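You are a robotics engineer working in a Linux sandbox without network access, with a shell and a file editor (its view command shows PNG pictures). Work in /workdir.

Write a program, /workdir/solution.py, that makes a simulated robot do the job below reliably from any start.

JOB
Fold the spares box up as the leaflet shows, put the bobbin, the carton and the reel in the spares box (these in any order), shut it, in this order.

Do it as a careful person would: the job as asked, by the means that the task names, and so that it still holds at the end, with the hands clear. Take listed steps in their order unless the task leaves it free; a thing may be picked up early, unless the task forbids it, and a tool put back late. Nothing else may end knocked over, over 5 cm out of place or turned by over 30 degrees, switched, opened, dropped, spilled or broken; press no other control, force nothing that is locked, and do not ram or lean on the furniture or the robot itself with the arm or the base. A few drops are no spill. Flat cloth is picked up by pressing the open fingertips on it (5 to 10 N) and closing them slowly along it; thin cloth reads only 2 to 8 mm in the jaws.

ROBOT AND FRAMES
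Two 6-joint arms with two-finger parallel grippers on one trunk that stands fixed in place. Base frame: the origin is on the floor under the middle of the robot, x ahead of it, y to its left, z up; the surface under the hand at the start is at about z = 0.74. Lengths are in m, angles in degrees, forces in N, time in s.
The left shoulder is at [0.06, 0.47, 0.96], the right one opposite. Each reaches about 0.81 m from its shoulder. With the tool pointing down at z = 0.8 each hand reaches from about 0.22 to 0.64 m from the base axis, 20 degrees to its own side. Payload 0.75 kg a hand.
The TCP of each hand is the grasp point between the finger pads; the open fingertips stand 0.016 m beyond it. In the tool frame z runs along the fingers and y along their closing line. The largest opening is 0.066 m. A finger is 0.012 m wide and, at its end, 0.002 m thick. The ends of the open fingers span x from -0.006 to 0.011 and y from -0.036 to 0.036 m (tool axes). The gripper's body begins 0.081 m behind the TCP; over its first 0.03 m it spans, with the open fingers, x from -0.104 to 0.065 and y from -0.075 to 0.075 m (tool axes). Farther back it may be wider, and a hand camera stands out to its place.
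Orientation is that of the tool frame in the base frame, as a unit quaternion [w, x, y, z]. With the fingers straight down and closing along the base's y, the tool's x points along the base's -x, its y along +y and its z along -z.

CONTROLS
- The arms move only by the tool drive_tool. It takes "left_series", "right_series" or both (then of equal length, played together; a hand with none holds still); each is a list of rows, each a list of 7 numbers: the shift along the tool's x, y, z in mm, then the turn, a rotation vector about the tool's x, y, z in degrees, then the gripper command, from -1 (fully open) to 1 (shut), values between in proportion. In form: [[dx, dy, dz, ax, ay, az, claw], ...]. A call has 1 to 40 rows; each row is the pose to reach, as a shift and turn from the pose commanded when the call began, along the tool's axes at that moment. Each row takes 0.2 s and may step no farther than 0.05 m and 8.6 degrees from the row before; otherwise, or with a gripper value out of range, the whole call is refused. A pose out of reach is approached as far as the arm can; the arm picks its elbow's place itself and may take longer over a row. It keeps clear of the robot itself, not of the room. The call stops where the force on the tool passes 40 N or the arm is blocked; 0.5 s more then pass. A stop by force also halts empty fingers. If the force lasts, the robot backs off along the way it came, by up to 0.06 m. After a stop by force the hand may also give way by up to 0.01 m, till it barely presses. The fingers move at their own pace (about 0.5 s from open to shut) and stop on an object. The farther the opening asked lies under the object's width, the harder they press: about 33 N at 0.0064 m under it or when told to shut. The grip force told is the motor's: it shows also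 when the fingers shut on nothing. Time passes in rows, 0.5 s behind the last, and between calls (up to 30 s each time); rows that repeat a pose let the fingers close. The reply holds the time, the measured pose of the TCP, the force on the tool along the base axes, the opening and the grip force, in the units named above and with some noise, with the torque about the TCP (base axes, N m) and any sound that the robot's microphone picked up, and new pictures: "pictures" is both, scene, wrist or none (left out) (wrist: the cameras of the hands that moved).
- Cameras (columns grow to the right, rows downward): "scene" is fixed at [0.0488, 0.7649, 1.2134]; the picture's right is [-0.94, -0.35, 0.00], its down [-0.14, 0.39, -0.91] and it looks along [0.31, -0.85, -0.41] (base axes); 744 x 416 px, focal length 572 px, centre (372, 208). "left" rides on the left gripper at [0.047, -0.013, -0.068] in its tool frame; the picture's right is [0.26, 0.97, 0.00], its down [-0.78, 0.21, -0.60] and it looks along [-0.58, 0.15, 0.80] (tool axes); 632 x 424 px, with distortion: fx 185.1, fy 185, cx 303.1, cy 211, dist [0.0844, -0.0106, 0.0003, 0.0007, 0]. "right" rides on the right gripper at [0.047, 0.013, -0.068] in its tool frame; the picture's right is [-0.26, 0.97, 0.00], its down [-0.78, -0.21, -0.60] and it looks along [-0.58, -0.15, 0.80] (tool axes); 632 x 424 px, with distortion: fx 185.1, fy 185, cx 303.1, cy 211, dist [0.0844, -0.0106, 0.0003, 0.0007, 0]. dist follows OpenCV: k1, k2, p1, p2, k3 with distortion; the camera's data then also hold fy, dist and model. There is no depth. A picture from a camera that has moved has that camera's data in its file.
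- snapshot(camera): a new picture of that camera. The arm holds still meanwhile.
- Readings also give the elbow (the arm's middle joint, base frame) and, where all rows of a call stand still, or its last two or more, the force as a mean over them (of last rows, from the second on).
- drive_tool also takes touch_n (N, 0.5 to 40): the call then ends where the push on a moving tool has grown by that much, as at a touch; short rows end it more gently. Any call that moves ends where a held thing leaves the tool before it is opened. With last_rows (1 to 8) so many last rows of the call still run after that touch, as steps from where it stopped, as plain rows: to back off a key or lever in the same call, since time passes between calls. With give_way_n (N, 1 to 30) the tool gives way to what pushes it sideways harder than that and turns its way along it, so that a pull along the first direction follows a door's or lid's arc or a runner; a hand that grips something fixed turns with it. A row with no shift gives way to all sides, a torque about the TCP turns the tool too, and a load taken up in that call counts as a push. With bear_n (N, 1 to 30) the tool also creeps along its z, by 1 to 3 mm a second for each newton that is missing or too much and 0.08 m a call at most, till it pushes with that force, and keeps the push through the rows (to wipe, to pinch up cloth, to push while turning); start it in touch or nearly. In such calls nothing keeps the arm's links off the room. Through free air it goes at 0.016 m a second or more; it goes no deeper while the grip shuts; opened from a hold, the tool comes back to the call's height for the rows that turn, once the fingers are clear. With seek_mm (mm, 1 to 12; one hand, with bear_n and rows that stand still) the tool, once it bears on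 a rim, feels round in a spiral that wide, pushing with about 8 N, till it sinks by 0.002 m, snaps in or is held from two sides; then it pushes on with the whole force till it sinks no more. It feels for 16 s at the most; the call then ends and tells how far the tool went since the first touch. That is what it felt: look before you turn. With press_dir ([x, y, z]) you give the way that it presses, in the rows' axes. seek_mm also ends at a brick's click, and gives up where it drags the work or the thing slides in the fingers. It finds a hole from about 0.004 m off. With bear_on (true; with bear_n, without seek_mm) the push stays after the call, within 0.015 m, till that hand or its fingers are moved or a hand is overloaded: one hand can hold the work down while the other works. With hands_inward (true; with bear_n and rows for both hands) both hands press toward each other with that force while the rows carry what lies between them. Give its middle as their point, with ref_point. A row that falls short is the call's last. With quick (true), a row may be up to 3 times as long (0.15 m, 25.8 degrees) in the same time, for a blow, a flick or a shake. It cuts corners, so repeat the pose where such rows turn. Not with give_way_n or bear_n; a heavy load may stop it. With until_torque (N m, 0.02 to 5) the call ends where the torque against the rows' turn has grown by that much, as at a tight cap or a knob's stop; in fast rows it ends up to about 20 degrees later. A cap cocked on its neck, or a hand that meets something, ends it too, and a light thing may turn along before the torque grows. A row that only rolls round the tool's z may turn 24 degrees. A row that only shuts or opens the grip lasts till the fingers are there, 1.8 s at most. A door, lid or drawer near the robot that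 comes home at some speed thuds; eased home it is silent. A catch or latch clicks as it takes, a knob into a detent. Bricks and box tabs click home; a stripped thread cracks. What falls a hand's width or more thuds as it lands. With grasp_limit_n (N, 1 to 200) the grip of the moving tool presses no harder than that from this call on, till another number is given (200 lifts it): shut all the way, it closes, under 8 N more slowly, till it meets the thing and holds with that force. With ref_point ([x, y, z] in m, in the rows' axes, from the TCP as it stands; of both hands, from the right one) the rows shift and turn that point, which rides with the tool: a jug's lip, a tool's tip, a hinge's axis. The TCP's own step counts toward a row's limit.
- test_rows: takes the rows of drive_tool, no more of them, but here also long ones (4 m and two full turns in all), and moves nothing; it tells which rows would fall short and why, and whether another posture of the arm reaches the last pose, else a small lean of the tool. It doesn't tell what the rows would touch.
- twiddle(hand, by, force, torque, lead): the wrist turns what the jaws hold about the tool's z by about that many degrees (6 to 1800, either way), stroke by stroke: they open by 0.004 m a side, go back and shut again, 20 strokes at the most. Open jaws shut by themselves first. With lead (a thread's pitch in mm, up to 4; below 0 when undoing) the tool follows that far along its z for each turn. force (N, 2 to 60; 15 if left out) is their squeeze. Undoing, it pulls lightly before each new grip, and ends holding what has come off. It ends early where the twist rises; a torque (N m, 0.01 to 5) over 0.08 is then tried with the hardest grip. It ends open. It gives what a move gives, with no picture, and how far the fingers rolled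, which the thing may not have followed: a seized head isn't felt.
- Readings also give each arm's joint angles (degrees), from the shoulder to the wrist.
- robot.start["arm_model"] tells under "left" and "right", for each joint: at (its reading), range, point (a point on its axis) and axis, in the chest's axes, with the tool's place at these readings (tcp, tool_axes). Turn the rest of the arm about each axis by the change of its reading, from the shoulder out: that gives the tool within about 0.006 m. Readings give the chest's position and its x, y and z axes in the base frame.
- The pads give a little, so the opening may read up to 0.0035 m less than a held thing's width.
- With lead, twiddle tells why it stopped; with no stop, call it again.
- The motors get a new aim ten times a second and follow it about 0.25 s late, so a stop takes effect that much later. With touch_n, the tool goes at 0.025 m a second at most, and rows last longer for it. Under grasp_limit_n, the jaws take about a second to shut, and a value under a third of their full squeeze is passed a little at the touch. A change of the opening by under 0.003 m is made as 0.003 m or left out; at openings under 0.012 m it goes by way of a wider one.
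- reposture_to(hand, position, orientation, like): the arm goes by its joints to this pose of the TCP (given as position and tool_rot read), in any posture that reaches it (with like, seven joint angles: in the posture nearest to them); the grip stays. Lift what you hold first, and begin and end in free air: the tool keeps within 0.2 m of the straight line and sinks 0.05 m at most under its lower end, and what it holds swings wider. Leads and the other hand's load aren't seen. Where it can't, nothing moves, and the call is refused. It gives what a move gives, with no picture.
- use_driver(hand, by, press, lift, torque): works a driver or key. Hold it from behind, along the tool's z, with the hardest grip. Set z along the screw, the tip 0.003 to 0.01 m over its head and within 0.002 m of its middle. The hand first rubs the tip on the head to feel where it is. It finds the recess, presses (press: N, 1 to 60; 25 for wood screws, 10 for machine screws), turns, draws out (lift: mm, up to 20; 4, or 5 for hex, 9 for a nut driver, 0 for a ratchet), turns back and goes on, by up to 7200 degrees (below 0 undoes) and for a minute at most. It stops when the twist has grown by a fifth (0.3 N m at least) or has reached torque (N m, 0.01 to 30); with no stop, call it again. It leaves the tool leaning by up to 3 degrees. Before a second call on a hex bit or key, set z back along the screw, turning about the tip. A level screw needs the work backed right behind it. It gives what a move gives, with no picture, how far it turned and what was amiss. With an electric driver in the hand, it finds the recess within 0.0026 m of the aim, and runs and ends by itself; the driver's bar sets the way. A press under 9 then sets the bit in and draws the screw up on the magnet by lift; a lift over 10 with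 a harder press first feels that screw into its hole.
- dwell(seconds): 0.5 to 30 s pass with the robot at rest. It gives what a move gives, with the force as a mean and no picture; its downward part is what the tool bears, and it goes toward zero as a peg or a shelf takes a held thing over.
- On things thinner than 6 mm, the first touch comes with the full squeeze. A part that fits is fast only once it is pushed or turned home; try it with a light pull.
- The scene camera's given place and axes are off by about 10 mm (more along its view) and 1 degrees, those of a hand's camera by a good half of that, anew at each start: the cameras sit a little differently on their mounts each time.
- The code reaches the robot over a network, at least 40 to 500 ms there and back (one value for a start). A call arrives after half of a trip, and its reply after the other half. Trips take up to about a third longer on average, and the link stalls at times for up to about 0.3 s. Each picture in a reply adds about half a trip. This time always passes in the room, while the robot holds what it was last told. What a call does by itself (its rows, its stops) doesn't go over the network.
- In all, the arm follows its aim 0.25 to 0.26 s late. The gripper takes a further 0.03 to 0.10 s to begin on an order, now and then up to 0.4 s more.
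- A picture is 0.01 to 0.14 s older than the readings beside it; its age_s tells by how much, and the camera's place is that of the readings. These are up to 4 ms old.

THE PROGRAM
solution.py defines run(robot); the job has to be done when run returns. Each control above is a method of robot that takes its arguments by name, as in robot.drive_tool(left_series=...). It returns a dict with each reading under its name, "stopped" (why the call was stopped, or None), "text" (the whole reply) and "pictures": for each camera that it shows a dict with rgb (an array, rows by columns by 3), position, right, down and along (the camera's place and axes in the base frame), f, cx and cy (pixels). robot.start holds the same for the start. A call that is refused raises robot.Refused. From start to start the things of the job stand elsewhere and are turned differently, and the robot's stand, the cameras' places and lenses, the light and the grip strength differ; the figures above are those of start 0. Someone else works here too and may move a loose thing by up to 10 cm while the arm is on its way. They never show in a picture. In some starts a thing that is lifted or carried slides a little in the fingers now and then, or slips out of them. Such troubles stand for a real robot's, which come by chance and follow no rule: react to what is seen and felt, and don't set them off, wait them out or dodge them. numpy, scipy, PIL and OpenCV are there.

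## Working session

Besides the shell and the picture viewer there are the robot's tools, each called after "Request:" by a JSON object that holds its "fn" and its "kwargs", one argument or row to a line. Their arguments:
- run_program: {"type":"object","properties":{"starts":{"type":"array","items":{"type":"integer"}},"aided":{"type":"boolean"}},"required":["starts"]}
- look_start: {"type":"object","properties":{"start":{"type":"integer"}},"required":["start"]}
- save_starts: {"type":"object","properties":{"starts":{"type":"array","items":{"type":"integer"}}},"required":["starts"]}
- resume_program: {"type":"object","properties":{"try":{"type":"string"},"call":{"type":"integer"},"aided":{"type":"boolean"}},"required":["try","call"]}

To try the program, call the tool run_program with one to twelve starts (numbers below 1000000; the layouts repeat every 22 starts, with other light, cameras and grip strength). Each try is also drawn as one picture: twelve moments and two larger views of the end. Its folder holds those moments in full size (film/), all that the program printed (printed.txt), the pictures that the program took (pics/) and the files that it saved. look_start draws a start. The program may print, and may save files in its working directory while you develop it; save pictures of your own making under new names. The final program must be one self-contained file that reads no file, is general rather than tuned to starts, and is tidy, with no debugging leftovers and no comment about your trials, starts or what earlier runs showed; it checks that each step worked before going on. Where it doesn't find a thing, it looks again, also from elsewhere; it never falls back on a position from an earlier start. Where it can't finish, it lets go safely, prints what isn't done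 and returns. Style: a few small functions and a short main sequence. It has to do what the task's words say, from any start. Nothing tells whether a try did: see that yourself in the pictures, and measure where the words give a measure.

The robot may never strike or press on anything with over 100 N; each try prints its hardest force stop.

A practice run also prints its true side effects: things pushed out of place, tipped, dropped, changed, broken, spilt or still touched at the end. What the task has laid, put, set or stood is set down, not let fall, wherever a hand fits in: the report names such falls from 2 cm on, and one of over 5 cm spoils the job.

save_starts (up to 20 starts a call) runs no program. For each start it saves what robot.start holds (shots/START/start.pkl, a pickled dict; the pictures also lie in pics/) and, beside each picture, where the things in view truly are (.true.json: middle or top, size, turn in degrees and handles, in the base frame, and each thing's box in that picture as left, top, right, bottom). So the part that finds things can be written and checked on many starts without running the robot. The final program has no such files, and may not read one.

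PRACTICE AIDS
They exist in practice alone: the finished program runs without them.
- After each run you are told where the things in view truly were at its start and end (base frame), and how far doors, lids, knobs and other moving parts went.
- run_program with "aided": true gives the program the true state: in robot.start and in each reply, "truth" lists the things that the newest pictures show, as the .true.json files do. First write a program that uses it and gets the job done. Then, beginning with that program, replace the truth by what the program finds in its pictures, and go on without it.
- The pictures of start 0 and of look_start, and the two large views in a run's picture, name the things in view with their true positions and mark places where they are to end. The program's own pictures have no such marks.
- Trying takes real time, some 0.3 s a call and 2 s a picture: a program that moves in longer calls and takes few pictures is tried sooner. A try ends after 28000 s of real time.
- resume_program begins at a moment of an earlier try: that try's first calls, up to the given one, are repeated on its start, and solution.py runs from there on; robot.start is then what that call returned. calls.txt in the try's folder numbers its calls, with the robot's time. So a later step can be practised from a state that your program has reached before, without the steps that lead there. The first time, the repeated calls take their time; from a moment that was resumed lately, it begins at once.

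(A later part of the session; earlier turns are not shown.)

```bash
cd /workdir && ls -la . src dev runs && cat mk && cat src/a_head.py src/b_arm.py
```

```text
.:
total 64
drwxr-xr-x  9 agent agent  4096 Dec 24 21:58 .
drwxr-xr-x 22 root  root   4096 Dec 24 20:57 ..
drwxr-xr-x  2 agent agent  4096 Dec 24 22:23 dev
-rwxr-xr-x  1 agent agent   136 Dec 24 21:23 last
-rwxr-xr-x  1 agent agent   111 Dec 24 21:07 mk
drwxr-xr-x  2 agent agent  4096 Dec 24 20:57 pics
drwxr-xr-x 18 agent agent  4096 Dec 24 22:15 runs
-rw-r--r--  1 agent agent   634 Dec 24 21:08 sheet.py
drwxr-xr-x 42 agent agent  4096 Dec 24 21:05 shots
-rw-r--r--  1 agent agent 15383 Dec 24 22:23 solution.py
drwxr-xr-x  2 agent agent  4096 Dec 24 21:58 src
drwxr-xr-x  3 agent agent  4096 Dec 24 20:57 start0
drwxr-xr-x  2 agent agent  4096 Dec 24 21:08 v

dev:
total 58432
drwxr-xr-x 2 agent agent     4096 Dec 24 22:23 .
drwxr-xr-x 9 agent agent     4096 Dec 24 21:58 ..
-rw-r--r-- 1 agent agent     3384 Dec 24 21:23 arm2.py
-rw-r--r-- 1 agent agent     2660 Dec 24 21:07 base.py
-rw-r--r-- 1 agent agent   804566 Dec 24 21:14 cam4.pkl
-rw-r--r-- 1 agent agent 28957624 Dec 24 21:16 cams.pkl
-rw-r--r-- 1 agent agent      760 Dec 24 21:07 e1.py
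-rw-r--r-- 1 agent agent     1105 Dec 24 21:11 e2.py
-rw-r--r-- 1 agent agent     1602 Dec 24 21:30 e3.py
-rw-r--r-- 1 agent agent     1776 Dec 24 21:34 e4.py
-rw-r--r-- 1 agent agent      967 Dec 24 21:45 e5.py
-rw-r--r-- 1 agent agent     2321 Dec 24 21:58 e6.py
-rw-r--r-- 1 agent agent      335 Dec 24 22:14 e7.py
-rw-r--r-- 1 agent agent      962 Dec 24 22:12 e8.py
-rw-r--r-- 1 agent agent      284 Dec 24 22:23 e9.py
-rw-r--r-- 1 agent agent     1050 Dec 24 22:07 fing.py
-rw-r--r-- 1 agent agent     3172 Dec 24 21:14 fit0.py
-rw-r--r-- 1 agent agent     4170 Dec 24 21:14 fit1.py
-rw-r--r-- 1 agent agent     1310 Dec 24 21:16 fit2.py
-rw-r--r-- 1 agent agent     1441 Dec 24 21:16 fit3.py
-rw-r--r-- 1 agent agent 29955871 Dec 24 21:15 fits.pkl
-rw-r--r-- 1 agent agent     3916 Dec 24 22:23 h.py
-rw-r--r-- 1 agent agent     1926 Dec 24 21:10 kin.py
-rw-r--r-- 1 agent agent     4368 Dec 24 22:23 mock.py
-rw-r--r-- 1 agent agent     4694 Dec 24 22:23 ops.py
-rw-r--r-- 1 agent agent      711 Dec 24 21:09 rect.py
-rw-r--r-- 1 agent agent      556 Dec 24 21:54 tops.py

runs:
total 72
drwxr-xr-x 18 agent agent 4096 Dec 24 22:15 .
drwxr-xr-x  9 agent agent 4096 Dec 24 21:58 ..
drwxr-xr-x  3 agent agent 4096 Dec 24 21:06 003_start12
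drwxr-xr-x  4 agent agent 4096 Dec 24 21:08 004_start2
drwxr-xr-x  4 agent agent 4096 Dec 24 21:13 005_start20
drwxr-xr-x  4 agent agent 4096 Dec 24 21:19 006_start20
drwxr-xr-x  4 agent agent 4096 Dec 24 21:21 007_start20
drwxr-xr-x  4 agent agent 4096 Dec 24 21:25 008_start20
drwxr-xr-x  4 agent agent 4096 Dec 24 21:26 009_start20
drwxr-xr-x  4 agent agent 4096 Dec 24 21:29 010_start20
drwxr-xr-x  4 agent agent 4096 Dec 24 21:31 011_start20
drwxr-xr-x  4 agent agent 4096 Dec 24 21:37 012_start20
drwxr-xr-x  4 agent agent 4096 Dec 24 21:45 013_start20
drwxr-xr-x  4 agent agent 4096 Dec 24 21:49 014_start20
drwxr-xr-x  4 agent agent 4096 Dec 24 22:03 015_start20
drwxr-xr-x  3 agent agent 4096 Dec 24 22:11 016_start20
drwxr-xr-x  4 agent agent 4096 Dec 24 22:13 017_start20
drwxr-xr-x  3 agent agent 4096 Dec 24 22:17 018_start20

src:
total 20
drwxr-xr-x 2 agent agent 4096 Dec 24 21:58 .
drwxr-xr-x 9 agent agent 4096 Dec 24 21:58 ..
-rw-r--r-- 1 agent agent  638 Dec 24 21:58 a_head.py
-rw-r--r-- 1 agent agent 5851 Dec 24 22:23 b_arm.py
#!/bin/bash
cd /workdir; cat "$@" > solution.py; python3 -c "import ast;ast.parse(open('solution.py').read())"
import cv2
import numpy as np
from scipy.spatial.transform import Rotation

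X, Y, Z = np.eye(3)
LEFT, RIGHT = 1, -1
NAME = {LEFT: "left", RIGHT: "right"}
BENCH = 740.0
WIDE = 66.0


class Trouble(Exception):
    """A step did not work and cannot be put right."""


def turn(vector):
    return Rotation.from_rotvec(vector, degrees=True).as_matrix()


def turn_of(matrix):
    return Rotation.from_matrix(matrix).as_rotvec(degrees=True)


def unit(vector):
    return np.asarray(vector, float) / np.linalg.norm(vector)


def cos(degrees):
    return np.cos(np.radians(degrees))


def sin(degrees):
    return np.sin(np.radians(degrees))


class Arm:
    """One arm: its kinematics, and rows that allow for its soft joints. Lengths in mm."""

    JOINTS = [0, 1, 3, 4, 5, 6]
    LAG = np.array([0.2, 1.0, 0.55, 0.35, 0.25, 0.35])
    SAG = np.array([0, 0.35, 0, 0, 0.2, 0])
    STIFFNESS = np.array([170, 250, 390, 70, 170, 15.0]) * 1000

    def __init__(self, side, start):
        self.name = NAME[side]
        model, chest = start["arm_model"][self.name], np.array(start["chest position"])
        self.zero = np.array(model["at"])[self.JOINTS]
        self.range = np.array(model["range"])[self.JOINTS]
        self.points = (np.array(model["point"])[self.JOINTS] + chest) * 1000
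        self.axes = np.array([unit(a) for a in np.array(model["axis"])[self.JOINTS]])
        self.tcp = (np.array(model["tcp"]) + chest) * 1000
        self.frame = turn(turn_of(np.array(model["tool_axes"]).T))
        self.offsets = np.zeros(6)
        self.heading = np.zeros(6)
        self.gap = WIDE
        self.read(start)
        self.resync()

    def forward(self, joints):
        """Place, axes and Jacobian of the tool."""
        R, t, points, axes = np.eye(3), np.zeros(3), [], []
        for point, axis, step in zip(self.points, self.axes, turn(self.axes * (joints - self.zero)[:, None])):
            points.append(R @ point + t)
            axes.append(R @ axis)
            R, t = R @ step, R @ (point - step @ point) + t
        p = R @ self.tcp + t
        return p, R @ self.frame, np.vstack([np.cross(axes, p - points).T, np.transpose(axes)])

    def inverse(self, p, R, joints):
        """Joint angles near the given ones for this pose, and whether they reach it."""
        joints, weight = np.array(joints, float), np.repeat([1, 200], 3)
        for _ in range(40):
            here, axes, J = self.forward(joints)
            miss = np.r_[p - here, np.radians(turn_of(R @ axes.T))] * weight
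            if np.abs(miss).max() < 0.02:
                break
            J = J * weight[:, None]
            step = np.degrees(np.linalg.solve(J.T @ J + np.eye(6), J.T @ miss))
            joints += step * min(1, 15 / np.abs(step).max())
        free = np.all(joints > self.range[:, 0] + 3) and np.all(joints < self.range[:, 1] - 3)
        return joints, np.abs(miss).max() < 0.3 and free and joints[2] > 25

    def read(self, reply):
        w, x, y, z = reply[self.name + "_tool_rot"]
        self.told = np.array(reply[self.name + "_position"]) * 1000, Rotation.from_quat([x, y, z, w]).as_matrix()
        self.joints = self.inverse(*self.told, np.array(reply[self.name + "_joint angles"])[self.JOINTS])[0]
        self.width = reply[self.name + "_gripper_width"] * 1000
        self.felt = np.array(reply[self.name + "_force"])

    def resync(self):
        """Takes the measured pose as the commanded one, as the robot does after a stop."""
        self.command, self.aim, self.force = self.told, self.joints + self.offsets, np.zeros(3)

    def pose(self):
        return self.forward(self.joints + self.offsets)[:2]

    def posture(self, p, R):
        """The natural joint angles for a pose."""
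        wrist = p - 200 * R[:, 2] - self.points[1]
        for roll in (0, -110, 110):
            joints = self.inverse(p, R, [np.degrees(np.arctan2(wrist[1], wrist[0])), 30, 80, 0, 70, roll])[0]
            joints[3:] = (joints[3:] + 180) % 360 - 180
            if joints[4] < 0:
                joints[3:] = (joints[3:] * [1, -1, 1] + [0, 180, 0]) % 360 - 180
            joints, ok = self.inverse(p, R, joints)
            if ok:
                return joints
        print('IK! posture', self.name, joints.round()); return joints

    def steps(self, p, R, count, pace, swing):
        """Joint angles along a straight line to a pose, or along a swing of the joints."""
        here, axes, _ = self.forward(self.aim)
        angle = turn_of(axes.T @ R)
        if swing:
            goal = self.posture(p, R)
            probe = [self.forward(joints)[:2] for joints in np.linspace(self.aim, goal, 9)]
            count = max(count, *(8 * max(np.linalg.norm(b[0] - a[0]) / 40, np.linalg.norm(turn_of(a[1].T @ b[1])) / 7.3)
                                 for a, b in zip(probe, probe[1:])))
            return np.linspace(self.aim, goal, int(np.ceil(count)) + 1)[1:]
        count = max(count, np.linalg.norm(p - here) / pace, np.linalg.norm(angle) / 7)
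        steps = [self.aim]
        for share in np.linspace(0, 1, int(np.ceil(count - 1e-3)) + 1)[1:]:
            joints, ok = self.inverse(here + (p - here) * share, axes @ turn(angle * share), steps[-1])
            if not ok:
                print('IK!', self.name, joints.round())
            steps.append(joints)
        return steps[1:]

    def plan(self, path, pace, swing):
        """Commanded poses and gaps that take the true tool through waypoints (place, axes, gap, force)."""
        commands = []
        for p, R, gap, force in path:
            steps = self.steps(p, R, max(np.linalg.norm(force - self.force) / 6, abs(gap - self.gap) / 20, 1), pace, swing)
            for done, joints in enumerate(steps, 1):
                share = done / len(steps)
                self.heading = np.clip(self.heading + (joints - self.aim) / 0.3, -1, 1)
                self.aim = joints
                torque = self.forward(joints)[2][:3].T @ (self.force + (force - self.force) * share)
                lead = self.LAG * self.heading - self.SAG + np.degrees(torque / self.STIFFNESS)
                commands.append((*self.forward(joints - self.offsets + lead)[:2], self.gap + (gap - self.gap) * share))
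            self.gap, self.force = gap, force
        return commands

    def rows(self, commands):
        p0, R0 = self.command
        self.command = commands[-1][:2]
        return [np.r_[R0.T @ (p - p0), turn_of(R0.T @ R), np.clip(1 - 2 * gap / WIDE, -1, 1)].tolist() for p, R, gap in commands]
```

```bash
cd /workdir && cat dev/h.py dev/ops.py dev/e9.py dev/mock.py
```

```text
MOCK=False
import pickle, os, time
np.set_printoptions(precision=1, suppress=True, linewidth=170)
def truth(r): return {t['name'].replace('spares box ',''):t for t in r.get('truth',[])}
def angles(r): return {k:t['now'] for k,t in truth(r).items() if 'now' in t}
def short(k): return ''.join(w[0] for w in k.split()).upper() if k not in('lid',) else k
def true_frame(r):
    T=truth(r); a=[];b=[]
    for k,p in (('left side',(0,76.3)),('right side',(0,-76.3)),('front wall',(-66.4,0)),('back wall',(66.6,0))):
        if k in T: a.append(p); b.append(T[k]['pivot'][:2])
    a=np.array(a); b=np.array(b)*1000; A=a-a.mean(0); Bb=b-b.mean(0)
    yaw=np.degrees(np.arctan2((A[:,0]*Bb[:,1]-A[:,1]*Bb[:,0]).sum(),(A*Bb).sum())); B=turn(Z*yaw)
    return np.r_[b.mean(0)-B[:2,:2]@a.mean(0),BENCH],B
class Rig:
    def __init__(s,robot):
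        s.robot=robot; s.r=robot.start; s.arms={h:Arm(h,s.r) for h in NAME}; s.log=[]; s.n=0
        for h in NAME: s.arms[h].offsets=DQ[h]; s.arms[h].resync()
        if s.r['time_s']>0:
            for n,t,arms in pickle.load(open('/workdir/runs/%s/log.pkl'%RESUME,'rb')):
                s.log.append((n,t,arms))
                if abs(t-s.r['time_s'])<.06: s.arms={h:Arm.__new__(Arm) for h in NAME}; [s.arms[h].__dict__.update(arms[h]) for h in NAME]; s.n=n; break
            else: raise Exception('no state')
        s.locate()
    def locate(s):
        if not MOCK: s.o,s.B=true_frame(s.r)
        elif not hasattr(s,'o'): s.o,s.B=np.r_[s.robot.pose[:2],BENCH],turn(Z*s.robot.pose[2])
    def at(s,tip,R,gap,finger=0,force=(0,0,0)):
        R=s.B@R
        return s.o+s.B@np.array(tip,float)-R@[0,finger*gap/2,16],R,gap,s.B@np.array(force,float)
    def note(s,r,tag,hands):
        s.r=r; s.n+=1
        for a in s.arms.values():
            a.read(r)
        if 'out of reach' in r['text']: print(r['text']); raise Exception('short')
        if r['stopped']:
            for a in s.arms.values(): a.resync()
        if MOCK:
            if s.robot.rep: print(s.n,tag,list(hands),s.robot.rep)
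            return
        s.log.append((s.n,r['time_s'],{h:dict(a.__dict__) for h,a in s.arms.items()}))
        pickle.dump(s.log,open('log.pkl','wb'))
        msg=f"{s.n} {tag}"
        for h in hands:
            a=s.arms[h]; p,R=a.pose(); pa,Ra,_=a.forward(a.aim)
            msg+=f" {a.name[0]} e={(s.B.T@(p-pa)).round().astype(int)} F={(s.B.T@a.felt).round().astype(int)} w={a.width:.0f}"
        b=truth(r).get('spares box')
        if b:
            o,B=true_frame(r); d=s.B.T@(o-s.o); dy=turn_of(s.B.T@B)[2]
            if np.abs(d).max()>1.4 or abs(dy)>.9 or b['tilt']: msg+=f" box {d[:2].round().astype(int)} {dy:.0f} tilt{b['tilt']}"
        an={short(k):round(v) for k,v in angles(r).items()}; old=getattr(s,'an',{}); ch={k:v for k,v in an.items() if abs(v-old.get(k,0))>1}
        s.an={**old,**ch}
        print(msg,' '.join(f'{k}={v}' for k,v in ch.items()),r['stopped'] or '')
        for l in r['text'].split('\n'):
            if any(k in l for k in ('sound','reach','short','click')): print('   ',l[:250])
    def move(s,paths,pace=25,hold=0,tag='',swing=False,**kw):
        plans={h:s.arms[h].plan(p,pace,swing) for h,p in paths.items()}
        n=max(map(len,plans.values()))+hold
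        plans={h:v+[v[-1]]*(n-len(v)) for h,v in plans.items()}
        for i in range(0,n,40):
            s.note(s.robot.drive_tool(**{NAME[h]+'_series':s.arms[h].rows(v[i:i+40]) for h,v in plans.items()},**kw),tag,paths)
            if s.r['stopped']: break
    def wait(s,t): s.note(s.robot.dwell(seconds=t),'dwell',NAME)
    def snap(s,c):
        r=s.robot.snapshot(camera=c); s.n+=1; return r
DQ={RIGHT:np.array([1.06,.29,.19,-2.72,-1.47,0]),LEFT:np.array([-.27,-.18,.41,.55,-.1,0])}
def lean(side,inward,ahead=0,camera=-X):
    z=turn(Y*-ahead)@np.array([0,-side*sin(inward),-cos(inward)])
    x=unit(camera-z*(camera@z))
    return np.column_stack([x,np.cross(z,x),z])
def fly(g,goals,z=70,tag='fly'):
    """straight up to z, then a joint swing to the goals"""
    ups={}
    for s in goals:
        a=g.arms[s]; p,R,_=a.forward(a.aim); low=(p+16*R[:,2])[2]-abs(R[2,1])*a.gap/2
        if low<BENCH+z-3: ups[s]=[(p+Z*(BENCH+z-low),R,a.gap,np.zeros(3))]
    if ups: g.move(ups,tag='up',pace=30)
    g.move({s:[w] for s,w in goals.items()},swing=True,tag=tag)
def park(g,s): return g.at((20,s*150,80),lean(s,25),0)
def hold(g,s,u=0,v=25,press=18,L=28,A=0,other=None):
    R=lean(s,L,A)
    fly(g,{s:g.at((u,s*v,70),R,0),**({-s:other} if other else {})})
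    g.move({s:[g.at((u,s*v,10),R,0),g.at((u,s*v,3),R,0),g.at((u,s*v,3),R,0,force=(0,0,-press))]},hold=1,tag='hold')
def slide(g,o,yaw):
    W=lambda s,z,F=0:g.at((20,s*50,z),lean(s,30),0,force=(0,0,-F))
    fly(g,{s:W(s,40) for s in NAME})
    g.move({s:[W(s,8),W(s,3,12)] for s in NAME},hold=1,tag='press')
    o0,y0=g.o,turn_of(g.B)[2]; paths={s:[] for s in NAME}
    n=int(max(np.linalg.norm(o-o0)/9,abs(yaw-y0)/3))+1
    for k in np.linspace(0,1,n+1)[1:]:
        g.o,g.B=o0+(o-o0)*k,turn(Z*(y0+(yaw-y0)*k))
        for s in NAME: paths[s].append(W(s,3,12))
    g.move({s:p+[W(s,3,6),W(s,3,0),W(s,20)] for s,p in paths.items()},tag='slide')
def side(g,s,wait=15):
    W=lambda v,z,F=(0,0,0):g.at((0,s*v,z),lean(s,42),WIDE,s,F)
    hold(g,-s,other=W(129,70)); g.locate()
    f,press=12,6
    for _ in range(3):
        g.move({s:[W(129,8),W(129,1),W(129,1,(0,0,-press))]},tag='down')
        g.move({s:[W(121.5,1,(0,-s*4,-press)),W(121.5,1,(0,-s*f,-press/2))]},tag='in')
        g.move({s:[W(76.3+45*cos(a),1+45*sin(a),(0,-s*f*k,2)) for a,k in ((15,1),(30,.8),(45,.4))]},tag='flick')
        if MOCK or angles(g.r)[NAME[s]+' side']>35: break
        g.move({s:[W(132,45)]},tag='back'); g.locate()
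        if angles(g.r)[NAME[s]+' side']>5: break
    g.move({s:[W(129,20)]},tag='back')
    arc=lambda a,F=2:W(76.3+33*cos(a)+1.5*sin(a),1.5+33*sin(a)-1.5*cos(a),(0,-s*F*sin(a),F*cos(a)))
    g.move({s:[W(129,8),W(129,1,(0,0,-3)),W(112,1,(0,-s*2,-2))]+[arc(a) for a in range(15,136,15)]},tag='fold')
    g.wait(wait)
    g.move({s:[arc(a,0) for a in range(120,50,-15)]},tag='release')
def ear_pose(g,s,e,a,gap,z=25,r=45):
    out=np.array([e*cos(a),-s*sin(a),0]); zz=-Z*cos(13)+out*sin(13); x=-out*cos(13)-Z*sin(13)
    return g.at(np.array([e*63.2,s*76.3,z])+r*out,np.column_stack([x,np.cross(zz,x),zz]),gap)
def ears(g,s,top=156):
    hold(g,-s,160,60,L=42,A=12,other=ear_pose(g,s,1,0,30,70)); g.locate()
    for e in (1,-1):
        W=lambda *a:ear_pose(g,s,e,*a)
        if e<0: fly(g,{s:W(0,30,70)})
        g.move({s:[W(0,30),W(0,0)]},hold=1,tag='grip')
        g.move({s:[W(a,0) for a in np.linspace(0,top,24)[1:]]},hold=3,tag='ear')
        g.move({s:[W(a,0) for a in np.linspace(top,100,9)[1:]]+[W(94,20),W(94,20,70)]},tag='ear off')
def tilt(g,o,yaw):
    def W(s,gap,a=0,z=24):
        pivot=np.array([66.5*np.sign(a),0,1.5]); T=turn(Y*a)
        return g.at(pivot+T@(np.array([0,s*76.3,z])-pivot),T@lean(s,0,6),gap)
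    fly(g,{s:W(s,24,0,70) for s in NAME}); g.locate()
    g.move({s:[W(s,24),W(s,0)] for s in NAME},hold=1,tag='grip')
    for top in (-33,33):
        g.move({s:[W(s,0,a) for a in np.linspace(0,top,6)[1:]] for s in NAME},hold=1,tag='tilt')
        g.move({s:[W(s,0,a) for a in np.linspace(top,0,6)[1:]] for s in NAME},tag='level')
    g.o,g.B=o,turn(Z*yaw)
    g.move({s:[W(s,0)] for s in NAME},pace=10,hold=1,tag='carry')
    g.move({s:[W(s,24),W(s,24,0,70)] for s in NAME},tag='off')
def raise_front(g,s):
    R=turn(Z*-s*10)@lean(s,53)
    W=lambda u,v,z,F=(0,0,0):g.at((u,s*v,z),R,WIDE,s,F)
    hold(g,-s,38,5,other=W(-130,90,70)); g.locate()
    g.move({s:[W(-130,88,8),W(-130,86,1,(0,0,-2)),W(-130,66,2)]},tag='under')
    def arc(a,v=60): return W(-66.4-64*cos(a)-12*sin(a),v,2+64*sin(a)-12*cos(a)*sin(a))
    g.move({s:[arc(a) for a in (15,30,45)]},tag='raise')
    g.move({s:[arc(a,55) for a in (60,75,90)]},tag='raise')
    g.move({s:[W(u,52,z) for u,z in ((-66,74),(-52,69),(-41,60),(-36,50))]},pace=12,tag='over',hold=3)
    g.move({s:[W(u,52,z) for u,z in ((-41,60),(-52,69),(-70,76),(-100,72))]+[W(-100,95,72)]},tag='off')
def roll_front(g,s):
    R=lean(s,14,0,-s*Y)
    rear=int(np.sign(R[0,1]))
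    W=lambda u,z,gap:g.at((u,s*40,z),R,gap,rear)
    g.locate()
    fly(g,{s:W(-118,105,0)},z=105)
    g.move({s:[W(-118,74,0),W(-70,76,0),W(-52,73,10),W(-41,66,25),W(-34,53,45)]},pace=12,tag='push')
    g.move({s:[W(-34,45,50),W(-36,37,48)]},pace=8,tag='roll')
    g.move({s:[W(-40,30,31),W(-45,25,24)]},pace=8,tag='roll',hold=1)
    g.move({s:[W(-52,21,17),W(-58,19,11),W(-63.4,19,0)]},pace=8,tag='pinch',hold=2)
    g.move({s:[W(-48,19,30),W(-48,70,30)]},tag='off')
RESUME=''
def run(robot):
    g=Rig(robot)
    y=g.o[1]
    slide(g,np.array([330,y,BENCH]),0); g.locate()
    for s in (RIGHT,LEFT): side(g,s)
    for s in (LEFT,RIGHT): ears(g,s)
    tilt(g,np.array([360,y,BENCH]),0); g.locate()
    s=RIGHT
    raise_front(g,s)
    roll_front(g,s)
"""offline robot: follows rows exactly; reports clearances"""
import sys, pickle, numpy as np
from scipy.spatial import cKDTree
from scipy.spatial.transform import Rotation
def slab(x0,x1,y0,y1,z0,z1,d=7):
    g=np.stack(np.meshgrid(*[np.linspace(a,b,max(2,int(abs(b-a)/d)+1)) for a,b in((x0,x1),(y0,y1),(z0,z1))]),-1).reshape(-1,3)
    return g[(np.isclose(g,g.min(0))|np.isclose(g,g.max(0))).any(1)]
def gripper(side,gap):
    P=[]
    for d in range(0,86,5):
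        w0,w1=-6-.4*min(d,63),6+.31*min(d,63)
        if d>70: w0,w1=-22,22
        for s in(1,-1): P.append(slab(w0,w1,s*gap/2,s*(gap/2+2+.36*min(d,75)),16-d,16-d))
    n=sum(map(len,P))
    P+=[slab(-25,25,-62,62,-69,-100),slab(-30,38,-62,62,-98,-101),slab(40,66,-13*side-10,-13*side+10,-71,-99),slab(-27,27,-27,27,-100,-215),slab(-110,-60,-21,21,-97,-150),slab(-70,-25,-12,12,-125,-140)]
    return np.vstack(P),n
class Refused(Exception): pass
class Mock:
    Refused=Refused
    def __init__(s,ns,start,pose,leaf=610,quiet=False):
        s.ns=ns; s.start=pickle.load(open(f'/workdir/shots/{start}/start.pkl','rb')); s.r=dict(s.start); s.t=0; s.leaf=leaf; s.pose=pose
        s.arms={h:ns['Arm'](h,s.start) for h in (1,-1)}; s.q={h:a.joints.copy() for h,a in s.arms.items()}; s.cmd={h:a.told for h,a in s.arms.items()}; s.gap={1:66,-1:66}; s.rep=''; s.off={1:np.zeros(6),-1:np.zeros(6)}
    def cloud(s,h,q):
        a=s.arms[h]; p,R,_=a.forward(q); P,n=gripper(h,s.gap[h]); P=P@R.T+p
        Rm,t=np.eye(3),np.zeros(3); pts=[]
        for point,step in zip(a.points,s.ns['turn'](a.axes*(q-a.zero)[:,None])): pts.append(Rm@point+t); Rm,t=Rm@step,Rm@(point-step@point)+t
        fore=np.linspace(pts[2],pts[4],30); ring=slab(-20,20,-20,20,-20,20,20)
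        return np.vstack([P,(fore[:,None]+ring).reshape(-1,3)]),n
    def drive_tool(s,left_series=None,right_series=None,**kw):
        turn=s.ns['turn']; ser={h:v for h,v in((1,left_series),(-1,right_series)) if v}; n=len(next(iter(ser.values()))); assert n<=40,n
        c0=dict(s.cmd); m=dict(hh=999,trunk=999,bench=999,leaf=999,dq=0,reach=0,q5=99,roll=0); bad=''
        for i in range(n):
            for h,v in ser.items():
                r=np.array(v[i]); pr=np.array(v[i-1]) if i else np.zeros(7); p0,R0=c0[h]
                da=s.ns['turn_of'](turn(pr[3:6]).T@turn(r[3:6]))
                if np.linalg.norm(r[:3]-pr[:3])>50 or np.linalg.norm(da)>8.6: bad+=f' STEP{i}'
                assert -1<=r[6]<=1,r
                s.cmd[h]=p0+R0@r[:3],R0@turn(r[3:6]); a=s.arms[h]; q,ok=a.inverse(*s.cmd[h],s.q[h]); s.gap[h]=(1-r[6])*33
                if not ok: bad+=f' IK{h}:{i}'
                m['dq']=max(m['dq'],np.abs(q-s.q[h]).max()); s.q[h]=q; m['q5']=min(m['q5'],abs(q[4])); m['roll']=max(m['roll'],abs(q[5]))
                p,R=s.cmd[h]; m['reach']=max(m['reach'],np.linalg.norm(p-200*R[:,2]-a.points[1]))
            C={h:s.cloud(h,s.q[h]+s.off[h]) for h in(1,-1)}
            m['hh']=min(m['hh'],cKDTree(C[1][0]).query(C[-1][0],distance_upper_bound=80)[0].min())
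            for h in ser:
                P,k=C[h]; m['trunk']=min(m['trunk'],np.maximum(P[:,0]-168,P[:,2]-840).min()); m['bench']=min(m['bench'],P[k:,2].min()-740)
                L=P[np.abs(P[:,1]-s.pose[1])<220]
                if len(L): m['leaf']=min(m['leaf'],((s.leaf-L[:,0])*.9+(L[:,2]-740)*.42).min())
        s.t+=n*.2+.7; lim=dict(hh=20,trunk=12,bench=24,leaf=20,q5=12)
        s.rep=bad+''.join(f' {k}={v:.0f}' for k,v in m.items() if (k in lim and v<lim[k]) or (k=='dq' and v>16) or (k=='reach' and v>578) or (k=='roll' and v>160))
        return s.reply()
    def reply(s):
        r=dict(s.r); r['stopped']=None; r['text']=''; r['time_s']=round(s.t,1); r['pictures']={}
        for h,a in s.arms.items():
            p,R,_=a.forward(s.q[h]); x,y,z,w=Rotation.from_matrix(R).as_quat(); n=a.name
            r[n+'_position']=p/1000; r[n+'_tool_rot']=[w,x,y,z]; r[n+'_joint angles']=np.insert(s.q[h],2,0); r[n+'_gripper_width']=s.gap[h]/1000
        return r
    def dwell(s,seconds): s.t+=seconds; s.rep=''; return s.reply()
    def snapshot(s,camera): s.rep=''; return s.reply()
if __name__=='__main__':
    for pose in eval(sys.argv[1]):
        ns={'__name__':'sol'}; exec(open('/workdir/solution.py').read(),ns); ns['MOCK']=True; ns['DQ']={1:np.zeros(6),-1:np.zeros(6)}
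        m=Mock(ns,20,pose); print('==',pose); ns['run'](m); print('time',round(m.t))
```

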